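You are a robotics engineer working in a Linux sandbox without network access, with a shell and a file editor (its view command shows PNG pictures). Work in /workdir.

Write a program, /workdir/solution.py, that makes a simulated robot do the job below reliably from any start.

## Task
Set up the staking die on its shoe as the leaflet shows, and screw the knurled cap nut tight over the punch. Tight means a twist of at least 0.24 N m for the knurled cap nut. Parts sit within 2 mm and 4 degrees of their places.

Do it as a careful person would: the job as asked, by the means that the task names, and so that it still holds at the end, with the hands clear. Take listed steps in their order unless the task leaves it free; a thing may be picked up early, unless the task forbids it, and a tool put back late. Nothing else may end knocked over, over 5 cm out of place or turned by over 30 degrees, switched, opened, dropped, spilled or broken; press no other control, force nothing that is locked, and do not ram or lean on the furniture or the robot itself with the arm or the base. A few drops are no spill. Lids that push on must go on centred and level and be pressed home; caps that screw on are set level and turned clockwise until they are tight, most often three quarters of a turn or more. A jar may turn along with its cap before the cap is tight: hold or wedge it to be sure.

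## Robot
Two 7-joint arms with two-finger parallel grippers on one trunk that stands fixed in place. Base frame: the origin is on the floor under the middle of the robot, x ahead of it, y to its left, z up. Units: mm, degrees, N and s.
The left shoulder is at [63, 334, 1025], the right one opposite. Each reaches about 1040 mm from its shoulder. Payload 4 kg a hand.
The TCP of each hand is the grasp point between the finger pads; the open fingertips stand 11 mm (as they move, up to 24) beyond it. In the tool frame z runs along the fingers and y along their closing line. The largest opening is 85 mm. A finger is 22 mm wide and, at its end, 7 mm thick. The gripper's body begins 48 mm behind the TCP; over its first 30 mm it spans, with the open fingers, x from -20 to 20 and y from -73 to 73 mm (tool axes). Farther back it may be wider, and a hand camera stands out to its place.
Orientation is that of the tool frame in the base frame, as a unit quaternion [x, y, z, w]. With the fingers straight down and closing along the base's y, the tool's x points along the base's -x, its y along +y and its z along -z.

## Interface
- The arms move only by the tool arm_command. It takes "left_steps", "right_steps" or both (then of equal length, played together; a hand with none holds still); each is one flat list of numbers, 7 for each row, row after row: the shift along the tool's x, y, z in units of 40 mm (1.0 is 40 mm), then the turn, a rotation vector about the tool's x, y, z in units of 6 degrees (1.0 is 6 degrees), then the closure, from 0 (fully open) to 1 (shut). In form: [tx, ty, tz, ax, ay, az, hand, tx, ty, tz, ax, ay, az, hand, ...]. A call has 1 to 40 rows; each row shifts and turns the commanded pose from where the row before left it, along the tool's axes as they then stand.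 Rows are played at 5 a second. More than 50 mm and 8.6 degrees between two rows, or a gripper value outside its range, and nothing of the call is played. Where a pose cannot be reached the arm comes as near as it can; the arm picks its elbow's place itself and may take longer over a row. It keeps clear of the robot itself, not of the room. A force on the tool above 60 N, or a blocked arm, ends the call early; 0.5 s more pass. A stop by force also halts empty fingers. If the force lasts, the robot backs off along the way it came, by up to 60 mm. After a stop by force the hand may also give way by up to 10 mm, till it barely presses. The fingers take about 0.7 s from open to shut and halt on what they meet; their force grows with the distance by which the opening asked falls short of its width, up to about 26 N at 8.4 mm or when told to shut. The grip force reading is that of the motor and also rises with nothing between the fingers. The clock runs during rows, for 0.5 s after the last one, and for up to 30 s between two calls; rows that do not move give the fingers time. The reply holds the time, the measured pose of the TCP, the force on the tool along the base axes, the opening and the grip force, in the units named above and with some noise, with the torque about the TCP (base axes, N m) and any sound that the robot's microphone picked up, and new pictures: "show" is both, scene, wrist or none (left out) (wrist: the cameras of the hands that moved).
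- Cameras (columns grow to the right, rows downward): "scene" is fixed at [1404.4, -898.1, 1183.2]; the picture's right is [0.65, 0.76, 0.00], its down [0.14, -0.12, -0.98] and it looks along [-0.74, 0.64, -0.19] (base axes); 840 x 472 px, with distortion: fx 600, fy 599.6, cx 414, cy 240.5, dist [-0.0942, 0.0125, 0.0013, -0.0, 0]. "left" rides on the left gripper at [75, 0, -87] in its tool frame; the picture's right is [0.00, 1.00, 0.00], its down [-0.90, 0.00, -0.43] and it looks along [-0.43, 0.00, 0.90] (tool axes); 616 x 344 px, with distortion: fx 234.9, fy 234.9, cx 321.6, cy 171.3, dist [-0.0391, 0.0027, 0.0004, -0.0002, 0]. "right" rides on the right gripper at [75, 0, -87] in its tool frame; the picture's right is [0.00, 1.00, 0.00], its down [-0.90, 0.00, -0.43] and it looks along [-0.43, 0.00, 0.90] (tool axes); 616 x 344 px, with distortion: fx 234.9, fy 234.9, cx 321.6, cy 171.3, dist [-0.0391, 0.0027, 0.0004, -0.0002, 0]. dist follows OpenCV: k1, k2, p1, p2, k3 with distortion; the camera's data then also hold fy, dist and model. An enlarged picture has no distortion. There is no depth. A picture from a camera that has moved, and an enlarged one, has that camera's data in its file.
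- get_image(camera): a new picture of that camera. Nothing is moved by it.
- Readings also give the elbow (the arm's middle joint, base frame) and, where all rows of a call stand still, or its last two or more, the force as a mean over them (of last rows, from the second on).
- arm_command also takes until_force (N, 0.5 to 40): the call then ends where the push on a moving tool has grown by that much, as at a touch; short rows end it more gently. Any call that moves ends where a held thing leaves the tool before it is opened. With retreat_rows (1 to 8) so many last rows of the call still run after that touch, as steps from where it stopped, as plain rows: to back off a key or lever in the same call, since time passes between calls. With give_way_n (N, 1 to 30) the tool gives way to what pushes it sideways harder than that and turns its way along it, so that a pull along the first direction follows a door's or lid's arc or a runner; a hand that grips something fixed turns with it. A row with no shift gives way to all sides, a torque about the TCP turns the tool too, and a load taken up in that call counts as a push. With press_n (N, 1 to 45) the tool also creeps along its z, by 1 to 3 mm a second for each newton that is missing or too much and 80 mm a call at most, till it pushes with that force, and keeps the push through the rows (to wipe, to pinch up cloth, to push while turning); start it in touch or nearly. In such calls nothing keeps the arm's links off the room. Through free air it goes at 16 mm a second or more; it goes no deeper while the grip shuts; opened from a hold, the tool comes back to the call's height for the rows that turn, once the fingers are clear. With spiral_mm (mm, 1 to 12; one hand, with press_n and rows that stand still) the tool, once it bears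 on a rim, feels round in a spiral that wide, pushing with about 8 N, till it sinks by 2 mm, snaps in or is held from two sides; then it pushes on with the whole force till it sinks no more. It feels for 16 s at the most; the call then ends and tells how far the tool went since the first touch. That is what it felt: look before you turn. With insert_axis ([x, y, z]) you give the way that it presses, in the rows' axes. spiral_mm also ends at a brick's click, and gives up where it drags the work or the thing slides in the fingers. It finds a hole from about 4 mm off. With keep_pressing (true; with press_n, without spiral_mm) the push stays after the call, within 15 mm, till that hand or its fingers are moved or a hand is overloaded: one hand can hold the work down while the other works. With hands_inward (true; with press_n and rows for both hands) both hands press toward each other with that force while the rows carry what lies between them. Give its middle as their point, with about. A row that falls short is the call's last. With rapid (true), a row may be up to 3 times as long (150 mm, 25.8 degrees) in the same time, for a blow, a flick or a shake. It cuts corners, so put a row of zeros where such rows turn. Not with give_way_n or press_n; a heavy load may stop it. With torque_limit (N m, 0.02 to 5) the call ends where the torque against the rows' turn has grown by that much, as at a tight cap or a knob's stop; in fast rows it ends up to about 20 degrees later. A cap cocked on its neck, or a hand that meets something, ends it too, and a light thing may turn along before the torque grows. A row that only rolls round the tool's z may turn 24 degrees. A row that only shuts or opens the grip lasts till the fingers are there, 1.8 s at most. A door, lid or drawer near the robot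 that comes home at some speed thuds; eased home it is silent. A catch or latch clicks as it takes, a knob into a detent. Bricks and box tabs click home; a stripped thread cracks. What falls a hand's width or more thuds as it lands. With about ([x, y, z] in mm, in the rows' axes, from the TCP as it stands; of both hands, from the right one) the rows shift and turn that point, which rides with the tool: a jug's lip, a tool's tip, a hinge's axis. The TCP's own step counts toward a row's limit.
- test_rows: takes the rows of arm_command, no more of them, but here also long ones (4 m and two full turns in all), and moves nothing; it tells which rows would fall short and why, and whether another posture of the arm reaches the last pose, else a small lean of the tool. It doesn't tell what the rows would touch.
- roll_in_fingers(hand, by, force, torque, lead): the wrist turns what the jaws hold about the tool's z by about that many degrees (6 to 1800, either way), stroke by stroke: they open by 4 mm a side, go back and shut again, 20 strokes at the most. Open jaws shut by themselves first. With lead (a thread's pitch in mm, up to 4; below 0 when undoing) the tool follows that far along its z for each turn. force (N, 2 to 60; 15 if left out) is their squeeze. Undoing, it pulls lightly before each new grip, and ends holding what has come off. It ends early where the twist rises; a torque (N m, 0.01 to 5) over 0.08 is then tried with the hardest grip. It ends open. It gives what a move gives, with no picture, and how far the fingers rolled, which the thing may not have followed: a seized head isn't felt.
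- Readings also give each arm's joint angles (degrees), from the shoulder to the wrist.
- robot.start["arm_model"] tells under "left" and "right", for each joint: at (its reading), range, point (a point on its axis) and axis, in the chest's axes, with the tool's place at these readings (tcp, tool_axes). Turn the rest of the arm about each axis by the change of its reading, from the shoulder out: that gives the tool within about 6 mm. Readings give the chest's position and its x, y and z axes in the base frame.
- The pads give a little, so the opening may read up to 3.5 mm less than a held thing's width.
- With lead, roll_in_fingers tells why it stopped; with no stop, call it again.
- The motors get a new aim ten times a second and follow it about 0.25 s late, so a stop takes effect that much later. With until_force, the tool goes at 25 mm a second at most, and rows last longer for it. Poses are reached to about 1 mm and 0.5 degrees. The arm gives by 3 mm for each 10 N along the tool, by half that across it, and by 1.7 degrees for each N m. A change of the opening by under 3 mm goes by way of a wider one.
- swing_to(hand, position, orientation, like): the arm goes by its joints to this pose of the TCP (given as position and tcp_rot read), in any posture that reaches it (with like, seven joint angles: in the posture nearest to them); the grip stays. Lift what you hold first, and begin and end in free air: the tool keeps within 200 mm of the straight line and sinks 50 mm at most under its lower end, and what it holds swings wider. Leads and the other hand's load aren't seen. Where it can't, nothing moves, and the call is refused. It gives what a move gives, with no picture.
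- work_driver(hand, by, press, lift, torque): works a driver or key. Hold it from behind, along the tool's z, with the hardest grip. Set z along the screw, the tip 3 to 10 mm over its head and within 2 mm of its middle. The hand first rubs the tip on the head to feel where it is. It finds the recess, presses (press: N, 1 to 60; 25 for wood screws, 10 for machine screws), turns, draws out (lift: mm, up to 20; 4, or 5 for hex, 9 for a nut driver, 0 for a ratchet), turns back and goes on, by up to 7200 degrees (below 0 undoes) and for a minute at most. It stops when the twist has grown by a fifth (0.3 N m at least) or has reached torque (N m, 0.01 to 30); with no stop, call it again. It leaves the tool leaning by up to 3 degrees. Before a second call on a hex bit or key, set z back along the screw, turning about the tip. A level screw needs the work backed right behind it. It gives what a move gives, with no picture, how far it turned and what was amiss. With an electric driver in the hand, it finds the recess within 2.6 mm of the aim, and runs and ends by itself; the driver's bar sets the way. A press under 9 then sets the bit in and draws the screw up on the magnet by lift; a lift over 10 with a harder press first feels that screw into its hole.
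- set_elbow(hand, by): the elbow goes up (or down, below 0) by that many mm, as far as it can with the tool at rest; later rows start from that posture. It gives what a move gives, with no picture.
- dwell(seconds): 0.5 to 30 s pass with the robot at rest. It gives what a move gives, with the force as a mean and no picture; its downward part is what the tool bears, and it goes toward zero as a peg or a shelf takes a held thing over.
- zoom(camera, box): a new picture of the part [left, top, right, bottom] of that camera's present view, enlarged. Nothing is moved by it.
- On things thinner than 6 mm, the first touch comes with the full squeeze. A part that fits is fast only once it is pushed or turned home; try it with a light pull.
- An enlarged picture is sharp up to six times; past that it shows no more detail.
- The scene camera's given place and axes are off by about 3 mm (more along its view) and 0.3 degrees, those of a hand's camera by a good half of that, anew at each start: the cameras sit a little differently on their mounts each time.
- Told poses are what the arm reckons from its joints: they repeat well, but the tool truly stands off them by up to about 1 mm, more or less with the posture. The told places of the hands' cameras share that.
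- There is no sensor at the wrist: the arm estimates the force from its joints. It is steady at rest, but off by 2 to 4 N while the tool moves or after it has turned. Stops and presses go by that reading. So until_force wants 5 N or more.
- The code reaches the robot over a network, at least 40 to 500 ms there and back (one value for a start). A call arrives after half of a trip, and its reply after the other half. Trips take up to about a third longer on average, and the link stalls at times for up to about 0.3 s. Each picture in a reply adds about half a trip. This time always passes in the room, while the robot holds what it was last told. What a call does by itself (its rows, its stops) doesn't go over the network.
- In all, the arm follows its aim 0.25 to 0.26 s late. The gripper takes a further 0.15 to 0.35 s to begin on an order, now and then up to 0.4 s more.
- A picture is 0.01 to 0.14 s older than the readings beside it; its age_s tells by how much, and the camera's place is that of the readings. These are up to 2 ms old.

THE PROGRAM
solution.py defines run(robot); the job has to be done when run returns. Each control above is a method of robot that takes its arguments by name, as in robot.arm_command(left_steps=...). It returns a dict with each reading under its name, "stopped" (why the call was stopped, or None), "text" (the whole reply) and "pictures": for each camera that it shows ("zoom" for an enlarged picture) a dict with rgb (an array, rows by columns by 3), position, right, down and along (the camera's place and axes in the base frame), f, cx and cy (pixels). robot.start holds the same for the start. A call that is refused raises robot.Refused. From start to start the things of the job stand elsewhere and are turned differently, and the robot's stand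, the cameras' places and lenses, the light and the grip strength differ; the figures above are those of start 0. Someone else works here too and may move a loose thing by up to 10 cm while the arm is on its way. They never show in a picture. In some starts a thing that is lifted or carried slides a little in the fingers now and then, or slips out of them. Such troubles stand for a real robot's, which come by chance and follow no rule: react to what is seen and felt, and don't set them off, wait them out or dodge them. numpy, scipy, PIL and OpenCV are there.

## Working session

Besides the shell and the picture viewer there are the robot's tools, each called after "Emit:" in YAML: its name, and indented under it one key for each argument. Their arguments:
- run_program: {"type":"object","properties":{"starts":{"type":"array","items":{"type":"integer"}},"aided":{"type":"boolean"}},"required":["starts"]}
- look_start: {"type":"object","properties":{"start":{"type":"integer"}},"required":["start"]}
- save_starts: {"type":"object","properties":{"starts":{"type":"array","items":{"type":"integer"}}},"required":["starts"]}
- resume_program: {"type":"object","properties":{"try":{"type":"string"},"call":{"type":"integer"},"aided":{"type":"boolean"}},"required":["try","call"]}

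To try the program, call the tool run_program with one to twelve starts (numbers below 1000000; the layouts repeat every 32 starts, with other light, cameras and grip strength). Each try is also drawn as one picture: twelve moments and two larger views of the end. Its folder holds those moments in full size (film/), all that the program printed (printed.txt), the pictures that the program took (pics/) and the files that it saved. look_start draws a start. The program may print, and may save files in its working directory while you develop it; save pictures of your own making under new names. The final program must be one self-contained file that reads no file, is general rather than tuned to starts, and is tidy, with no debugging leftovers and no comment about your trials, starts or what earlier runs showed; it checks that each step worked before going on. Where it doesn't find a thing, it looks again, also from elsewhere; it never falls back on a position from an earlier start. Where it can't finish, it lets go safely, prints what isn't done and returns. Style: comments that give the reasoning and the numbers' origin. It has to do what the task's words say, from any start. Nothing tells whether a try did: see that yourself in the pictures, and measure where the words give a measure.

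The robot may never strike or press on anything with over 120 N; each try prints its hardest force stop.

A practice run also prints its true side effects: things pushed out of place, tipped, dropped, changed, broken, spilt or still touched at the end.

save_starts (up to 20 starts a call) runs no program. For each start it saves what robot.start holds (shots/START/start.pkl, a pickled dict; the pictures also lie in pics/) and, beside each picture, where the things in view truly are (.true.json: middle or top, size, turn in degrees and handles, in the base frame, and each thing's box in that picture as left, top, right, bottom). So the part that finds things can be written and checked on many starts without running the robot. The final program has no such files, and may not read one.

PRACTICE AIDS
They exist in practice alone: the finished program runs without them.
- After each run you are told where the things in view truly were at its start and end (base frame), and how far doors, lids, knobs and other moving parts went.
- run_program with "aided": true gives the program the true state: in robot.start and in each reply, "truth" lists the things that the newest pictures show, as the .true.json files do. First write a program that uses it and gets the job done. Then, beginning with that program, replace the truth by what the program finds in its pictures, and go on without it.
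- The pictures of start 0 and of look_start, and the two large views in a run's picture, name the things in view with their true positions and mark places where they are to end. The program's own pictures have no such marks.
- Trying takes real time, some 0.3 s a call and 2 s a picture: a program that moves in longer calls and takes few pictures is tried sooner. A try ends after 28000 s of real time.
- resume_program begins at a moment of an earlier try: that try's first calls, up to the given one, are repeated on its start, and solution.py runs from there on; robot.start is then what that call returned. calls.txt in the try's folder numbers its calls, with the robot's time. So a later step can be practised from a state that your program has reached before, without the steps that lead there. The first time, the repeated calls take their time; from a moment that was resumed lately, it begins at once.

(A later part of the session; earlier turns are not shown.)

```bash
cd /workdir && cat src/50_kinematics* src/60_arm* src/70_grasps*
```

```text
# ---------------------------------------------------------------------------
# Arm kinematics
# ---------------------------------------------------------------------------

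class Kinematics:
    """One arm, from the joint axes that robot.start tells."""

    def __init__(self, start, side):
        model = start["arm_model"][side]
        chest = pose(np.array(start["chest axes"]).T, start["chest position"])
        self.low, self.high = np.array(model["range"]).T
        self.points = carry(chest, np.array(model["point"]))
        self.axes = unit(np.array(model["axis"]) @ chest[:3, :3].T)
        self.tool = chest @ pose(Rotation.from_matrix(np.array(model["tool_axes"]).T).as_matrix(), model["tcp"])
        # Wound back to all joints at zero the arm stands straight up, with
        # its joints about z, y, z, y, z, y, z.
        self.tool, self.points, self.axes = (a[0] for a in self.forward(-np.array([model["at"]])))
        self.sense = np.sign(self.axes.sum(1))
        self.shoulder = np.append(self.points[0, :2], self.points[1, 2])
        self.lengths = np.diff([*self.points[[1, 3, 5], 2], self.tool[2, 3]])

    def forward(self, q):
        """Tool poses, joint places and joint axes for postures q (n, 7)."""
        T = np.tile(np.eye(4), (len(q), 1, 1))
        points, axes = [], []
        for point, axis, by in zip(self.points, self.axes, q.T):
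            points.append(T[:, :3, :3] @ point + T[:, :3, 3])
            axes.append(T[:, :3, :3] @ axis)
            T = T @ shift(point) @ turn(axis, by) @ shift(-point)
        return T @ self.tool, np.stack(points, 1), np.stack(axes, 1)

    def follow(self, q, goals):
        """The postures nearest to q that reach the goals; out of range where none does."""
        for _ in range(9):
            T, points, axes = self.forward(q)
            twist = Rotation.from_matrix(goals[:, :3, :3] @ np.swapaxes(T[:, :3, :3], 1, 2)).as_rotvec()
            error = np.hstack([(goals[:, :3, 3] - T[:, :3, 3]) / 300, twist])  # 300 mm count as a radian
            there = np.linalg.norm(error, axis=1, keepdims=True) < 0.002
            if there.all():
                break
            J = np.concatenate([np.cross(axes, T[:, None, :3, 3] - points) / 300, axes], 2)
            step = J @ np.linalg.solve(np.swapaxes(J, 1, 2) @ J + 1e-3 * np.eye(6), error[..., None])
            q = q + np.clip(np.degrees(step[..., 0]), -20, 20)
        return np.where(there, q, 999.0)

    def trace(self, posture, path):
        """The postures that rows go through on a path: bit by bit, the robot turns its joints as little as it can."""
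        postures = [posture]
        for goals in np.split(path, range(3, len(path), 3)):
            postures += list(self.follow(np.tile(postures[-1], (len(goals), 1)), goals))
            if self.room(postures[-1]) < 0:
                break
        return np.array(postures[1:])

    def solve(self, goals, swivel):
        """Elbow-up postures for the goals, the elbow swung aside by swivel degrees.

        This is the closed form for a ball shoulder and wrist. The real joints
        are offset by a few mm; follow() takes that out.
        """
        upper, fore, hand = self.lengths
        reach = goals[:, :3, 3] - hand * goals[:, :3, 2] - self.shoulder
        far = np.clip(np.linalg.norm(reach, axis=1), 200, upper + fore - 2)
        way = unit(reach)
        up = unit(Z - way * way[:, 2:])
        up = (turn(way, np.broadcast_to(swivel, len(way)))[:, :3, :3] @ up[..., None])[..., 0]
        lift = np.arccos((upper ** 2 + far ** 2 - fore ** 2) / (2 * upper * far))[:, None]
        bend = np.degrees(np.arccos((far ** 2 - upper ** 2 - fore ** 2) / (2 * upper * fore)))
        along, hinge = way * np.cos(lift) + up * np.sin(lift), np.cross(up, way)
        at_elbow = np.stack([np.cross(hinge, along), hinge, along], 2)
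        at_wrist = np.swapaxes(at_elbow @ turn(Y, bend)[:, :3, :3], 1, 2) @ goals[:, :3, :3] @ self.tool[:3, :3].T
        q = np.column_stack([*self.ball_joint(at_elbow), bend, *self.ball_joint(at_wrist)])
        leans_back = np.abs(q[:, 2]) > 90  # the shoulder gets there without turning about
        q[leans_back, :3] = (q[leans_back, :3] * [1, -1, 1] + [0, 180, 0]) % 360 - 180
        return q * self.sense

    @staticmethod
    def ball_joint(R):
        return heading(R[:, :, 2]), angle(R[:, :, 2], Z), heading(R[:, 2] * [-1, 1, 1])

    def room(self, q):
        """Degrees left to the nearest joint end, a stretched elbow or a straight wrist."""
        return np.minimum(np.minimum(q - self.low, self.high - q).min(-1), np.minimum(q[..., 3] - 12, q[..., 5] - 12))

    def balls(self, q):
        """Upper arm and forearm as balls, for postures (n, 7); they are up to 65 mm in radius."""
        joints = self.forward(q)[1]
        shoulder, elbow, wrist = (joints[:, None, i] for i in (1, 3, 5))
        share = np.linspace(0.3, 1, 5)[:, None]
        return as_balls(np.hstack([shoulder + share * (elbow - shoulder), elbow + share * (wrist - elbow)]), 80.0)


# ---------------------------------------------------------------------------
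# Moving an arm
# ---------------------------------------------------------------------------

class Mishap(Exception):
    """A step went wrong in a way that a new look and a new try may mend."""


class NoWay(Mishap):
    """An arm can't get to a pose; another pose may do."""


class Stuck(Exception):
    """The job can't go on."""


LENS = shift([75, 0, -87])  # the hand camera's place in the tool frame
CAMERA = LENS @ turn(Y, -25.5) @ turn(Z, 90)
SIGHT = LENS @ turn(Y, -14)  # its z runs through the part of the picture that the fingers leave free
TRUNK = np.vstack([grid([0], [0], np.arange(760, 1700, 60), [50]), grid([63], [-334, 334], [800, 880, 960], [60])])


class Arm:
    """One arm with its hand and camera."""

    def __init__(self, robot, side, bench):
        self.robot, self.side, self.bench = robot, side, bench
        self.kinematics, self.mount = Kinematics(robot.start, side), Mount()
        self.outward = np.sign(self.kinematics.shoulder[1])
        self.other = None
        self.closure = 0.0
        self.load = None  # a Thing in the fingers
        self.held, self.span = None, None  # its pose in the tool frame, and its width between the pads
        # The idle hand waits in front of its shoulder, higher than anything on the bench.
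        self.rest = shift([320, 370 * self.outward, 1110]) @ turn(Y, -10) @ turn(X, 180)
        self.note(robot.start)
        # Until the room has been seen, the arm goes hardly further out than it stands at the start.
        balls = self.balls(self.joints[None])[0]
        bench.walls.append((self.outward * Y, max((self.outward * balls[:, 1] + balls[:, 3]).max() + 20, 475)))

    def note(self, reply):
        def reading(name):
            return np.array(reply[f"{self.side}_{name}"], float)

        self.pose = pose(Rotation.from_quat(reading("tcp_rot")).as_matrix(), reading("position"))
        self.joints, self.width = reading("joint angles"), reading("grip_width")
        self.force, self.moment, self.squeeze = reading("force"), reading("moment"), reading("grasp_force")

    def after(self, reply):
        """Take in the reply to a move. True if it ended at a touch or a twist that was asked for."""
        width = self.width
        self.note(reply)
        why = reply["stopped"] or ""
        if self.load:
            self.load.pose = self.pose @ self.held
            if "left the tool" in why or self.width < 0.5 * width:
                self.bench.lose(self.load)
                self.load = None
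                raise Mishap("it slipped out of the fingers")
        if why and "asked" not in why:
            raise Mishap(why)
        return bool(why)

    def play(self, poses, **options):
        """Go through the poses, one row each. True if a touch ended it."""
        for first in range(0, len(poses), 40):
            path = np.concatenate([[self.pose], poses[first:first + 40]])
            steps = inverse(path[:-1]) @ path[1:]
            twists = Rotation.from_matrix(steps[:, :3, :3]).as_rotvec(degrees=True)
            rows = np.column_stack([steps[:, :3, 3] / 40, twists / 6, np.full(len(steps), self.closure)])
            if self.after(self.robot.arm_command(**{f"{self.side}_steps": rows.ravel().tolist()}, **options)):
                return True
        return False

    def line(self, goal, mm=35.0, **options):
        return self.play(between(self.pose, goal, mm), **options)

    def creep(self, goal, mm=3.0, force=10):
        """Feel the way to a pose; gives how far short it ends.

        The force is only an estimate and now and then tells of a touch where
        there is none, so a touch counts once a second go gets no further.
        """
        short = np.inf
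        for _ in range(6):
            touched = self.line(goal, mm, until_force=force)
            before, short = short, np.linalg.norm((goal - self.pose)[:3, 3])
            if not touched or short < 1.5 or short > before - 1 or self.force @ unit((self.pose - goal)[:3, 3]) > force:
                break
        return short

    def grip(self, width):
        self.closure = float(np.clip(1 - width / 85, 0, 1))
        self.play([self.pose] * 2)

    def zoom(self, box):
        picture = self.robot.zoom(camera=self.side, box=[float(edge) for edge in box])["pictures"]["zoom"]
        fingers = finger_balls(self.width, fingertip(self.width)) + [0, 0, 0, 0.7]
        return View(picture, self.mount, carry_balls(self.pose, fingers))

    def picture(self, points, margin):
        """An enlarged view of the points with a margin (mm) round them."""
        lens = self.robot.start["pictures"][self.side]
        size = np.array(lens["rgb"].shape[1::-1])
        local = carry(inverse(self.pose @ CAMERA), points)
        depth = np.maximum(local[:, 2:], 30)
        flat = np.vstack([(local[:, :2] - margin) / depth, (local[:, :2] + margin) / depth])
        pixels = np.clip(flat * lens["f"] + [lens["cx"], lens["cy"]], 0, size)
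        half = size * max((np.ptp(pixels, axis=0) / size).max(), 1 / 6) / 2
        middle = np.clip((pixels.min(0) + pixels.max(0)) / 2, half, size - half)
        return self.zoom([*(middle - half), *(middle + half)])

    def take(self, part, span):
        """Note that the fingers hold a part. The pads have centred it and turned its faces flat to them."""
        held = inverse(self.pose) @ part.pose
        across = held[1, :3]  # the closing line, in the part's frame
        square = across * [1, 1, 0] if part.shape.round and abs(across[2]) < 0.5 else np.round(across)
        pinch = shift(fingertip(span) * Z)
        self.held = pinch @ pointing(Y, held[:3, :3] @ square) @ inverse(pinch) @ held
        self.load, self.span = part, span

    def balls(self, q):
        load = [carry_balls(self.held, self.load.shape.balls)] if self.load else []
        hand = carry_balls(self.kinematics.forward(q)[0], np.vstack([hand_balls(self.width), *load]))
        return np.hstack([hand, self.kinematics.balls(q)])

    def room(self, q):
        """For each posture: how far arm, hand and load stay from the room and from the rest of the robot."""
        if self.kinematics.room(q).min() < 0:
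            return np.full(len(q), -np.inf)
        balls = self.balls(q)
        robot = np.vstack([TRUNK, self.other.balls(self.other.joints[None])[0, PAD_BALLS::2]])
        outer = balls[:, PAD_BALLS:, None]
        gaps = np.linalg.norm(outer[..., :3] - robot[:, :3], axis=-1) - outer[..., 3] - robot[:, 3]
        return np.minimum(self.bench.room(balls, [self.load]), gaps.min((1, 2)) - 10)

    def can_reach(self, goal):
        return self.room(self.kinematics.trace(self.joints, goal[None]))[0] > 0

    def stances(self, poses, *then):
        """The best posture for each pose from which the poses in `then` are reached too, and its cost."""
        swivels = np.tile([0, 18, -18, 36, -36], len(poses))
        q = self.kinematics.solve(np.repeat(poses, 5, 0), swivels)
        spare = self.kinematics.room(q)
        for goals in then:
            reached = self.kinematics.solve(np.repeat(goals, 5, 0), swivels)
            spare = np.minimum(spare, self.kinematics.room(reached)) * (np.abs(reached - q).max(1) < 60)
        good = spare > 5
        balls = np.hstack([self.kinematics.balls(q[good]) + [0, 0, 0, 12],
                           carry_balls(np.repeat(poses, 5, 0)[good], BODY_BALLS[-11:])])
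        trunk = np.linalg.norm(balls[:, 2:, None, :3] - TRUNK[:, :3], axis=-1) - balls[:, 2:, 3:] - TRUNK[:, 3]
        good[good] = (self.bench.room(balls[:, :10]) > 15) & (trunk.min((1, 2)) > 35)
        cost = np.where(good, (swivels / 60) ** 2 + (np.maximum(35 - spare, 0) / 25) ** 2, np.inf).reshape(-1, 5)
        return q.reshape(-1, 5, 7)[np.arange(len(poses)), cost.argmin(1)], cost.min(1)

    def travel(self, goal, posture=None):
        """Go to a pose through free air: up no more than needed, across, and down."""
        posture = self.kinematics.trace(self.stances(goal[None])[0][0] if posture is None else posture, goal[None])[0]
        for refusals in range(5):
            corners, route = self.route(goal, posture, [0, 10, 15, 20, 25, 30][min(refusals, 2):])
            if not route:
                self.play(np.concatenate([between(A, B, 35) for A, B in zip(corners, corners[1:])]))
                return
            self.arrive(corners[1])
            if all(map(self.swing, route)):
                self.arrive(goal)
                return
        raise NoWay(f"the {self.side} arm can't swing there")

    def route(self, goal, posture, detours):
        """The corners of a clear way, and the postures to swing through if rows can't go straight across.

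        A detour is a random posture in between, off the direct way by about so many degrees in each joint.
        """
        kinematics, start = self.kinematics, self.pose
        ends = [(start, self.joints), (goal, posture)]
        margins = [min(self.room(q[None])[0] - 1.5, 10) for _, q in ends]
        heights = min(start[2, 3], goal[2, 3]) + np.array([0, 25, 50, 75, 100, 130, 170, 220, 280, 350])
        for detour, height, inward in grid(detours, heights, [0, 0.8]):
            tops, legs = [], []
            for T, q in ends:
                home = unit((kinematics.shoulder - T[:3, 3]) * [1, 1, 0])
                tops.append(shift(max(height - T[2, 3], 0) * (Z + inward * home)) @ T)
                legs.append(kinematics.trace(q, between(T, tops[-1], 15)))
            if any(self.room(leg).min() <= margin for leg, margin in zip(legs, margins)):
                continue
            first, last = legs[0][-1], legs[1][-1]
            straight = kinematics.trace(first, between(*tops, 15, 5))
            if np.abs(straight[-1] - last).max() < 12 and self.room(straight).min() > min(margins):
                return [start, *tops, goal], []
            route = [first, RANDOM.normal((first + last) / 2, detour), last] if detour else [first, last]
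            if all(map(self.can_swing, route, route[1:])):
                return [start, *tops, goal], route[1:]
        raise NoWay(f"the {self.side} arm found no clear way")

    def arrive(self, goal):
        if np.linalg.norm((goal - self.pose)[:3, 3]) > 2:
            self.line(goal)

    def can_swing(self, first, last):
        """A swing turns all joints evenly, provided that the tool neither sags nor strays far on the way."""
        postures = np.linspace(first, last, 30)
        way = self.kinematics.forward(postures)[0][:, :3, 3]
        sag, stray = min(way[[0, -1], 2]) - way[:, 2].min(), way - np.linspace(way[0], way[-1], 30)
        return sag < 40 and np.linalg.norm(stray, axis=1).max() < 190 and self.room(postures).min() > 18

    def swing(self, posture):
        """Go to a posture by the joints; if that is refused, in shorter swings along the same way."""
        goal = self.kinematics.forward(posture[None])[0][0]
        try:
            self.after(self.robot.swing_to(hand=self.side, position=goal[:3, 3].tolist(), like=posture.tolist(),
                                           orientation=Rotation.from_matrix(goal[:3, :3]).as_quat().tolist()))
        except self.robot.Refused:
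            way = posture - self.joints
            return np.abs(way).max() > 30 and self.swing(posture - way / 2) and self.swing(posture)
        return True

    @property
    def parked(self):
        return np.linalg.norm((self.rest - self.pose)[:3, 3]) < 20

    def park(self):
        if not self.parked:
            self.travel(self.rest)


# ---------------------------------------------------------------------------
# Choosing grasps
# ---------------------------------------------------------------------------

# For each way to hold a shape: the tool's pose in the shape's frame, the width between the pads, and a cost.
Grips = namedtuple("Grips", "poses widths costs")


def pinches(shape, width, frame, half, cost=0.0, leans=np.arange(-180, 180, 7.5)):
    """All ways to pinch a shape by one pair of faces; they cost more as the pads cover less.

    `frame` lies midway between the faces with its y along the closing line,
    and `half` is half their size along its x and z.
    """
    tip = fingertip(width)
    lean, depth, aside = grid(leans, [1, 2.5, 4, 6, 9, 12], [0, -6, 6] if shape.round else [0]).T
    tools = turn(Y, lean + 180) @ shift(np.outer(aside, X) + np.outer(depth - tip, Z))
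    face = carry(inverse(tools), grid(np.linspace(-1, 1, 9) * half[0], [0], np.linspace(-1, 1, 9) * half[1]))
    covered = ((np.abs(face[..., 0]) < 11.5) & (face[..., 2] < tip)).mean(1)
    hand = carry_balls(frame @ tools, hand_balls(width)[PAD_BALLS:])
    good = (covered > 0.5) & ((shape.distance(hand[..., :3], holes=False) - hand[..., 3]).min(1) > 1)
    costs = cost + 8 * (1 - covered) ** 2 + depth / 100 + np.abs(aside) / 8
    return Grips((frame @ tools)[good], np.full(good.sum(), width), costs[good])


def by_the_ends(shape, cost):
    return pinches(shape, shape.size[2], shift(shape.middle) @ turn(X, 90), (5, 5), cost, leans=[0])


# Off its middle, a plate's weight turns it in the fingers; hence the costs.
GRIPS = {shape: Grips(*map(np.concatenate, zip(*ways))) for shape, ways in {
    BUSH: [pinches(BUSH, 28, shift([0, 0, 17.5]), (5, 5.5)), by_the_ends(BUSH, 2)],
    NEST: [pinches(NEST, 56, shift([x, 0, 5]), (11, 5), abs(x) / 10) for x in (0, -15, 15, -30, 30)]
    + [pinches(NEST, 10, shift([0, 21, 5]) @ turn(X, -90), (11, 6), 3)],
    COLLAR: [pinches(COLLAR, 28, shift([0, 0, z]), (5, 10)) for z in (28, 20)] + [by_the_ends(COLLAR, 2)],
    PLATE: [pinches(PLATE, 52, shift([x, 0, 7]), (11, 7), abs(x) / 10) for x in (0, -20, 20, -35, 35, -50, 50)]
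    + [pinches(PLATE, 14, shift([x, 16, 7]) @ turn(X, -90), (11, 9), 4) for x in (-32, 32)],
    PUNCH: [pinches(PUNCH, 18, shift([0, 0, 57]), (4, 5)), pinches(PUNCH, 10, shift([0, 0, 37]), (4, 10), 1),
            by_the_ends(PUNCH, 5)],
    NUT: [pinches(NUT, 35.6, shift([0, 0, 15]), (6, 8)), by_the_ends(NUT, 2)],
}.items()}
LEAST_GAP = 3.5  # between an open finger and the part
LIFT = 30  # how far a part is lifted before it is carried, and lowered on to the bench


def twins(shape, T):
    """The poses in which the shape looks and fits as in T; for a round one, the first has its y level."""
    if not shape.round:
        return T @ turn(Z, [0, 180])
    turned = T @ turn(Z, heading(T[2, :3]) + np.arange(0, 360, 15))
    return np.concatenate([turned, turned @ shift(2 * shape.middle) @ turn(X, 180)]) if shape is COLLAR else turned


def backed_off(tools):
    """Where the hand stands before it reaches in and after it has let go."""
    return tools @ shift([0, 0, -45])


class Site:
    """A pose at which a part is picked up or put down, and what that costs by (arm, grip, twin).

    The costs start as lower bounds, and are worked out for the promising grips only.
    """

    def __init__(self, arms, part, T, rise=LIFT, grips=None):
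        self.arms, self.bench, self.part, self.pose, self.rise = arms, arms[0].bench, part, T, rise
        self.grips = grips or GRIPS[part.shape]
        self.tools = twins(part.shape, T) @ self.grips.poses[:, None]
        widths, which = np.unique(self.grips.widths, return_inverse=True)
        self.hands = np.array([hand_balls(width, LEAST_GAP) for width in widths])[which]
        lowest = (self.hands @ np.swapaxes(as_balls(self.tools[..., 2, :3], -1), 1, 2)).min(1) + self.tools[..., 2, 3]
        lean = angle(self.tools[..., :3, 2], -Z)
        # A punch that is put into its hole by a level hand shows its point and the hole to the camera.
        liked = 70 if part.shape is PUNCH and rise > LIFT else 0
        bound = np.where((lowest > self.bench.level + 1) & (lean < 93), ((lean - liked) / 45) ** 2, np.inf)
        for missed in self.bench.missed:
            gaps = np.linalg.norm((self.tools - missed)[..., :3, :], axis=-2)
            unlike = gaps[..., 3] / 15 + 3 * gaps[..., 2] + 3 * np.abs(self.tools[..., :3, 1] @ missed[:3, 0])
            bound += 8 * np.exp(-unlike ** 2)
        self.costs = np.stack([bound] * len(arms))
        self.postures = np.zeros((*self.costs.shape, 7))
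        self.known = np.zeros(len(bound), bool)

    def work_out(self, chosen):
        """The hand must be clear and within reach there, back along its fingers, and on its way up."""
        chosen = chosen[~self.known[chosen]]
        self.known[chosen] = True
        index, twin = np.nonzero(np.isfinite(self.costs[0, chosen]))
        grip = chosen[index]
        tools, room = self.tools[grip, twin], np.full(len(grip), np.inf)
        for up, back in ((0, 0), (0, 12), (0, 28), (0, 45), (0.15, 0), (0.4, 0), (0.7, 0), (1, 0)):
            good = room > 1
            moved = shift(up * self.rise * Z) @ tools[good] @ shift(-back * Z)
            hands = carry_balls(moved, self.hands[grip[good]])
            room[good] = np.minimum(room[good], self.bench.room(hands, [self.part]))
        good = room > 1
        self.costs[:, grip, twin] += np.where(good, 2.5 / np.maximum(room, 1) ** 1.5, np.inf)
        grip, twin, tools = grip[good], twin[good], tools[good]
        for i, arm in enumerate(self.arms if len(tools) else []):
            self.postures[i, grip, twin], strain = arm.stances(tools, backed_off(tools), shift(self.rise * Z) @ tools)
            self.costs[i, grip, twin] += strain


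Move = namedtuple("Move", "cost arm width tool posture", defaults=[None] * 4)


def best_move(pick, put, limit=np.inf):
    """The cheapest grasp that serves at both sites, if it costs less than the limit."""
    while True:
        totals = pick.grips.costs + pick.costs.min(2) + put.costs.min(2)
        order = np.argsort(totals.min(0))[:np.sum(totals.min(0) < limit)]
        if not len(order):
            return Move(np.inf)
        unknown = ~(pick.known & put.known)[order]
        if not unknown[0]:
            break
        batch = order[unknown][:30]
        pick.work_out(batch)
        put.work_out(batch[np.isfinite(pick.costs[:, batch]).any((0, 2))])
    grip = order[0]
    arm = totals[:, grip].argmin()
    way = np.abs(pick.postures[arm, grip, :, None] - put.postures[arm, grip]).max(2)
    twin = (pick.costs[arm, grip, :, None] + put.costs[arm, grip] + way / 250).min(1).argmin()
    return Move(totals[arm, grip], pick.arms[arm], pick.grips.widths[grip], pick.tools[grip, twin],
                pick.postures[arm, grip, twin])
```

```bash
cd /workdir && cat src/80_eyes* src/85_wrench*
```

```text
# ---------------------------------------------------------------------------
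# Looking
# ---------------------------------------------------------------------------

def slanted(azimuth, tilt):
    return (turn(Z, azimuth) @ turn(Y, tilt))[..., :3, 2]


class Eyes:
    """Points the hands' cameras, and keeps the bench's things up to date."""

    def __init__(self, arms, bench):
        self.arms, self.bench = arms, bench
        self.shoe = None

    def look(self, points, far, toward, arms, skip=(), avoid=(), wrist=None):
        """Bring a camera about `far` mm from the points, on the side `toward` but not on those in `avoid`."""
        middle = points.mean(0)
        farther, azimuth, tilt = grid([1, 1.3, 1.7, 2.3], np.arange(0, 360, 30), [8, 20, 32, 45]).T
        ways = slanted(azimuth, tilt)
        eyes = middle + (far * farther)[:, None] * ways
        hidden = np.zeros(len(eyes) * len(points), bool)
        for thing in self.bench.others(*skip):
            hidden |= thing.hides(np.tile(points, (len(eyes), 1)), np.repeat(eyes, len(points), 0))
        cost = angle(ways, toward) / 12 + 2.5 * farther + 5 * hidden.reshape(len(eyes), -1).mean(1)
        for way in avoid:
            cost += np.maximum(35 - angle(ways, way), 0) / 3
        tools = (shift(eyes) @ pointing(ways))[:, None] @ turn(Z, np.arange(0, 360, 30)) @ turn(X, 180) @ inverse(SIGHT)
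        tools, cost = tools.reshape(-1, 4, 4), np.repeat(cost, 12)
        hand = np.vstack([finger_balls(85, fingertip(85))[::3], BODY_BALLS])
        choices = []
        for batch in np.array_split(np.argsort(cost), 8):
            if choices and cost[batch[0]] + 1.5 > min(choice[0] for choice in choices):
                break
            batch = batch[self.bench.room(carry_balls(tools[batch], hand)) > 24]
            for arm in arms if len(batch) else []:
                postures, strain = arm.stances(tools[batch])
                total = cost[batch] + strain + np.abs(postures - arm.joints).max(1) / 70 + 1.5 * arm.parked
                if wrist is not None:
                    total += np.abs(postures[:, 6] - wrist) / 20
                choices += [(total[i], arm, tools[batch[i]], postures[i]) for i in np.flatnonzero(np.isfinite(total))]
        choices.sort(key=lambda choice: choice[0])
        for _, arm, tool, posture in choices[:12:3] + choices[12:200:25]:
            with suppress(NoWay):
                arm.other.park()
                arm.travel(tool, posture)
                if arm.width < 80:
                    arm.grip(85)
                return arm
        raise Mishap("no camera can be brought to see it")

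    def sweep(self):
        """Views of all within reach, from four places of each hand above everything on the bench."""
        views = []
        for station in range(4):
            for arm in sorted(self.arms, key=lambda arm: arm.outward * arm.pose[1, 3]):
                lens = shift([380 + 110 * station, 160 * arm.outward, 1190]) @ turn(Y, -8 - 9 * station) @ turn(X, 180)
                with suppress(Mishap):
                    arm.travel(lens @ inverse(LENS))
                views += [arm.zoom([left, 45, left + 257, 188]) for left in (70, 316)]
        for arm in self.arms:
            arm.park()
        return views

    def add(self, shape, views, near, radius, least=0.65):
        sighting = self.bench.find(shape, views, near, radius)
        if sighting.share < least * shape.usual:
            return None
        self.bench.things.append(Thing(shape, sighting.pose))
        return self.bench.things[-1]

    def survey(self, shapes):
        """Find the bench, the leaflet, the shoe and the racks, and roughly the loose parts."""
        bench, views, ceiling = self.bench, [], self.bench.level
        for _ in range(3):
            bench.level, bench.things = ceiling, []
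            views += self.sweep()
            bench.level = bench_height(views)
            ahead = np.array([600, 0, bench.level])
            leaflet = self.add(LEAFLET, views, ahead, 700)
            self.shoe = self.add(SHOE, views, ahead, 500)
            if leaflet and self.shoe:
                break
        if not self.shoe:
            raise Stuck("the shoe is nowhere to be seen")
        bench.level = self.shoe.pose[2, 3]
        if leaflet:  # on its side the bench meets a wall, 440 mm from the shoe
            back = self.shoe.pose[:3, 1] * np.sign(self.shoe.pose[:3, 1] @ (leaflet.centre - self.shoe.centre))
            bench.walls = [(back, self.shoe.centre @ back + 435)]
        self.calibrate(views)
        for shape in (PEG_RACK, RIB_RACK):  # they flank the shoe, a hand's width from its ends
            for _ in range(3):
                if self.add(shape, views, self.shoe.centre, 220):
                    break
                views += self.sweep()
        for shape in sorted(shapes, key=lambda shape: shape.round):
            self.add(shape, views, self.shoe.centre, 420, least=0.5)
        bench.chart(views)

    def calibrate(self, views):
        """Find how the cameras sit: the shoe must show in one place however the hands turn round it."""
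        corners, close = carry(self.shoe.pose, SHOE.corners), []
        for arm in self.arms:
            home = heading(arm.kinematics.shoulder - self.shoe.centre)
            for aside, tilt, wrist in ((80, 42, -120), (0, 42, 0), (-80, 42, 120)):
                with suppress(Mishap):
                    self.look(corners, 260, slanted(home + aside, tilt), [arm], [self.shoe], wrist=wrist)
                    close.append(arm.picture(carry(self.shoe.pose, SHOE.rims[::20, :3]), 5))
        far = [view for view in views if view.frames(self.shoe.centre, 0)]
        sighting = fit(SHOE, self.shoe.pose, close + far, self.bench.others(self.shoe), 5, 0.5,
                       leeway=LEVEL, mounts=[arm.mount for arm in self.arms])
        self.shoe.pose, self.bench.level = sighting.pose, sighting.pose[2, 3]

    def drift(self, views):
        """How the shoe shows moved in these views; what is near it shows moved by as much."""
        sighting = fit(SHOE, self.shoe.pose, views, self.bench.others(self.shoe), 3, leeway=(0.2, 0.2, 0.5, 3, 3, 3),
                       size_known=0.05)
        moved = np.linalg.norm(SHOE.centre(sighting.pose) - self.shoe.centre)
        return sighting.pose @ inverse(self.shoe.pose) if sighting.merit > 120 and moved < 5 else np.eye(4)

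    def inspect(self, part, strictness=1.0):
        """Look closely at a part from two sides and put its pose right; False if it isn't there."""
        shape, centre, close, wide = part.shape, part.centre, [], []
        nearest = min((arm.kinematics.shoulder - centre for arm in self.arms), key=np.linalg.norm)
        lying = shape.round and abs(part.pose[2, 2]) < 0.7  # then look at both of its ends
        across = heading(part.pose[:3, 2]) if lying else heading(nearest) + RANDOM.uniform(70, 110)
        for azimuth in (across, across + 180):
            arm = self.look(carry(part.pose, shape.balls[::6, :3]), 210, slanted(azimuth, 28), self.arms, [part],
                            [view.eye - centre for view in close])
            close.append(arm.picture(carry(part.pose, shape.corners), 12))
            wide.append(arm.picture(centre[None], 110))
        sighting = self.bench.find(shape, close, centre, 12 + shape.size.max() / 4, [part], part.pose)
        found = sighting.share > 0.42 * strictness and sighting.merit > 100 * strictness
        if found:
            part.pose = sighting.pose
            above = shape.lowest(part.pose) - self.bench.level
            if above < 3:
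                part.pose = shift(-above * Z) @ part.pose
            elif np.linalg.norm(part.centre - self.shoe.centre) < 90:
                part.pose = inverse(self.drift(wide)) @ part.pose
        else:
            self.bench.lose(part)
        self.bench.chart(wide)
        return found

    def check_load(self, arm):
        """See how the part sits in the fingers: it can have slid along the pads and turned about the closing line."""
        part, shape = arm.load, arm.load.shape
        view = arm.picture(carry(arm.pose @ arm.held, shape.corners), 10)
        pinch = shift((fingertip(arm.span) - 5) * Z)
        x, z, tilt = grid(np.arange(-10, 11, 1.0), np.arange(-10, 11, 2.0), np.arange(-36, 37, 3.0)).T
        slid = arm.pose @ pinch @ shift(np.column_stack([x, 0 * x, z])) @ turn(Y, tilt) @ inverse(pinch) @ arm.held
        scores = likeness(shape, slid, [view], 0.8)
        sighting = max((fit(shape, T, [view], self.bench.others(part), 1.5, 0.1, (0.5, 20, 0.5, 10, 1, 10),
                            arm.pose[:3, :3], size_known=0.05) for T in (arm.pose @ arm.held, slid[scores.argmax()])),
                       key=lambda s: s.merit)
        if sighting.share > 0.75 * shape.usual:
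            part.pose, arm.held = sighting.pose, inverse(arm.pose) @ sighting.pose

    def views_round(self, centre):
        """Two views of the bench round a point."""
        patch, views = np.append(centre[:2], self.bench.level + 15) + grid([-70, 0, 70], [-70, 0, 70], [0]), []
        for azimuth in RANDOM.uniform(0, 360) + np.array([0, 180]):
            arm = self.look(patch, 340, slanted(azimuth, 22), self.arms, avoid=[view.eye - centre for view in views])
            views.append(arm.picture(patch, 50))
        return views

    def candidates(self, shape, place, settled):
        """Where a part may be: where it was, in its place if it fell there, near by, or anywhere on the bench."""
        bench = self.bench
        if shape not in bench.lost_at:
            yield from [thing for thing in bench.others(*settled) if thing.shape is shape][-1:]
        if shape in bench.lost_at:
            centre = bench.lost_at[shape]
            if np.linalg.norm((centre - shape.centre(place))[:2]) < 20:
                bench.things.append(Thing(shape, place))
                yield bench.things[-1]
            yield self.add(shape, self.views_round(centre), centre, 260, least=0.5)
        yield self.add(shape, self.sweep(), self.shoe.centre, 520, least=0.45)
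        for centre in carry(self.shoe.pose, grid([0, -200, 200], [-100, 100], [0])):
            yield self.add(shape, self.views_round(centre), centre, 260, least=0.5)

    def locate(self, shape, place, settled):
        """A part of this shape that is not among the settled ones, freshly and closely seen."""
        for strictness in (1, 1, 0.7):
            for part in self.candidates(shape, place, settled):
                if part and self.inspect(part, strictness):
                    self.bench.lost_at.pop(shape, None)
                    return part
        raise Stuck(f"the {shape.name} is nowhere to be seen")


# ---------------------------------------------------------------------------
# Turning the nut
# ---------------------------------------------------------------------------

TIGHT = 0.24  # N m, from the task
PITCH, NUT_START, NUT_HOME = 1.5, 84, 78  # the thread, and the nut's height on the shoe before and after its four turns


class Wrench:
    """A hand that turns the nut from above, stroke by stroke; it goes to the nut as it is made."""

    STROKE = 240  # degrees; leaves the last joint 55 to spare each way
    OPEN = 48  # 6 mm clear of the knurl on each side

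    def __init__(self, arms, shoe, nut):
        self.axis, self.nut = shoe.pose, nut
        self.height = np.clip((inverse(self.axis) @ nut.pose)[2, 3], NUT_HOME, NUT_START)
        yaws, choices = np.arange(0, 360, 10.0), []
        for arm in arms:
            tools = self.grasp(self.height, yaws)
            postures, costs = arm.stances(tools, backed_off(tools))
            costs += np.abs(postures[:, 6]) / 20 + np.abs(postures[:, 3] - 75) / 20
            choices.append((costs.min(), arm, yaws[costs.argmin()]))
        _, self.arm, self.middle = min(choices, key=lambda choice: choice[0])
        self.yaw = self.middle + self.STROKE / 2
        self.arm.other.park()
        self.arm.travel(backed_off(self.grasp(self.height, self.yaw)))
        self.arm.grip(self.OPEN)
        if self.arm.creep(self.grasp(self.height, self.yaw)) > 3:
            raise Mishap("the fingers don't get round it")

    def grasp(self, height, yaw):
        """The tool's pose with the fingertips 5 mm above the rim of a nut at this height."""
        return self.axis @ shift(np.multiply.outer(height + 5 + fingertip(36), Z)) @ turn(Z, yaw) @ turn(X, 180)

    def roll(self, by, lead=0.0):
        """Turn the hand, clockwise below zero, following a thread of this lead as far as the thread goes."""
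        turns = np.linspace(0, by, int(abs(by) / 8) + 2)[1:]
        heights = np.clip(self.height + lead * turns / 360, NUT_HOME, NUT_START)
        self.arm.play(self.grasp(heights, self.yaw + turns))
        self.yaw, self.height = self.yaw + by, heights[-1]
        self.nut.pose = self.axis @ shift(self.height * Z)

    def stroke(self, by):
        self.arm.grip(self.OPEN)
        self.roll(self.middle - np.sign(by) * self.STROKE / 2 - self.yaw)
        self.arm.grip(0)
        self.roll(by, PITCH)

    def moments(self, count):
        """The torque about the nut's axis after each of so many clockwise steps of a degree."""
        readings = []
        for _ in range(count):
            self.roll(-1)
            readings.append(self.arm.moment[2])
        return readings

    def screw_on(self):
        """Run the nut down and turn on till the pads slip; gives the twist that the nut stood up to.

        The torque reading is noisy by 0.05 N m and off by up to 0.3 with the
        posture. So it is averaged over small steps, and what it reads when the
        open hand turns on is taken off.
        """
        for _ in range(round((self.height - NUT_HOME) / PITCH * 360 / self.STROKE)):
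            self.stroke(-self.STROKE)
        for tried in range(6):
            self.stroke(42 - self.STROKE)
            held = np.convolve(self.moments(30), np.ones(6) / 6, "valid").max()
            self.arm.grip(self.OPEN)
            twist = held - np.mean(self.moments(12))
            if tried and twist > 1.25 * TIGHT:  # the first such stroke may only just have reached the seat
                break
        self.leave()
        return twist

    def screw_off(self):
        """Turn the nut back till it lies loose on the thread's start again."""
        for _ in range(round((NUT_START - self.height) / PITCH * 360 / self.STROKE) + 2):
            self.stroke(self.STROKE)
        self.leave()

    def leave(self):
        self.arm.grip(self.OPEN)
        self.arm.line(backed_off(self.arm.pose), 15)
```

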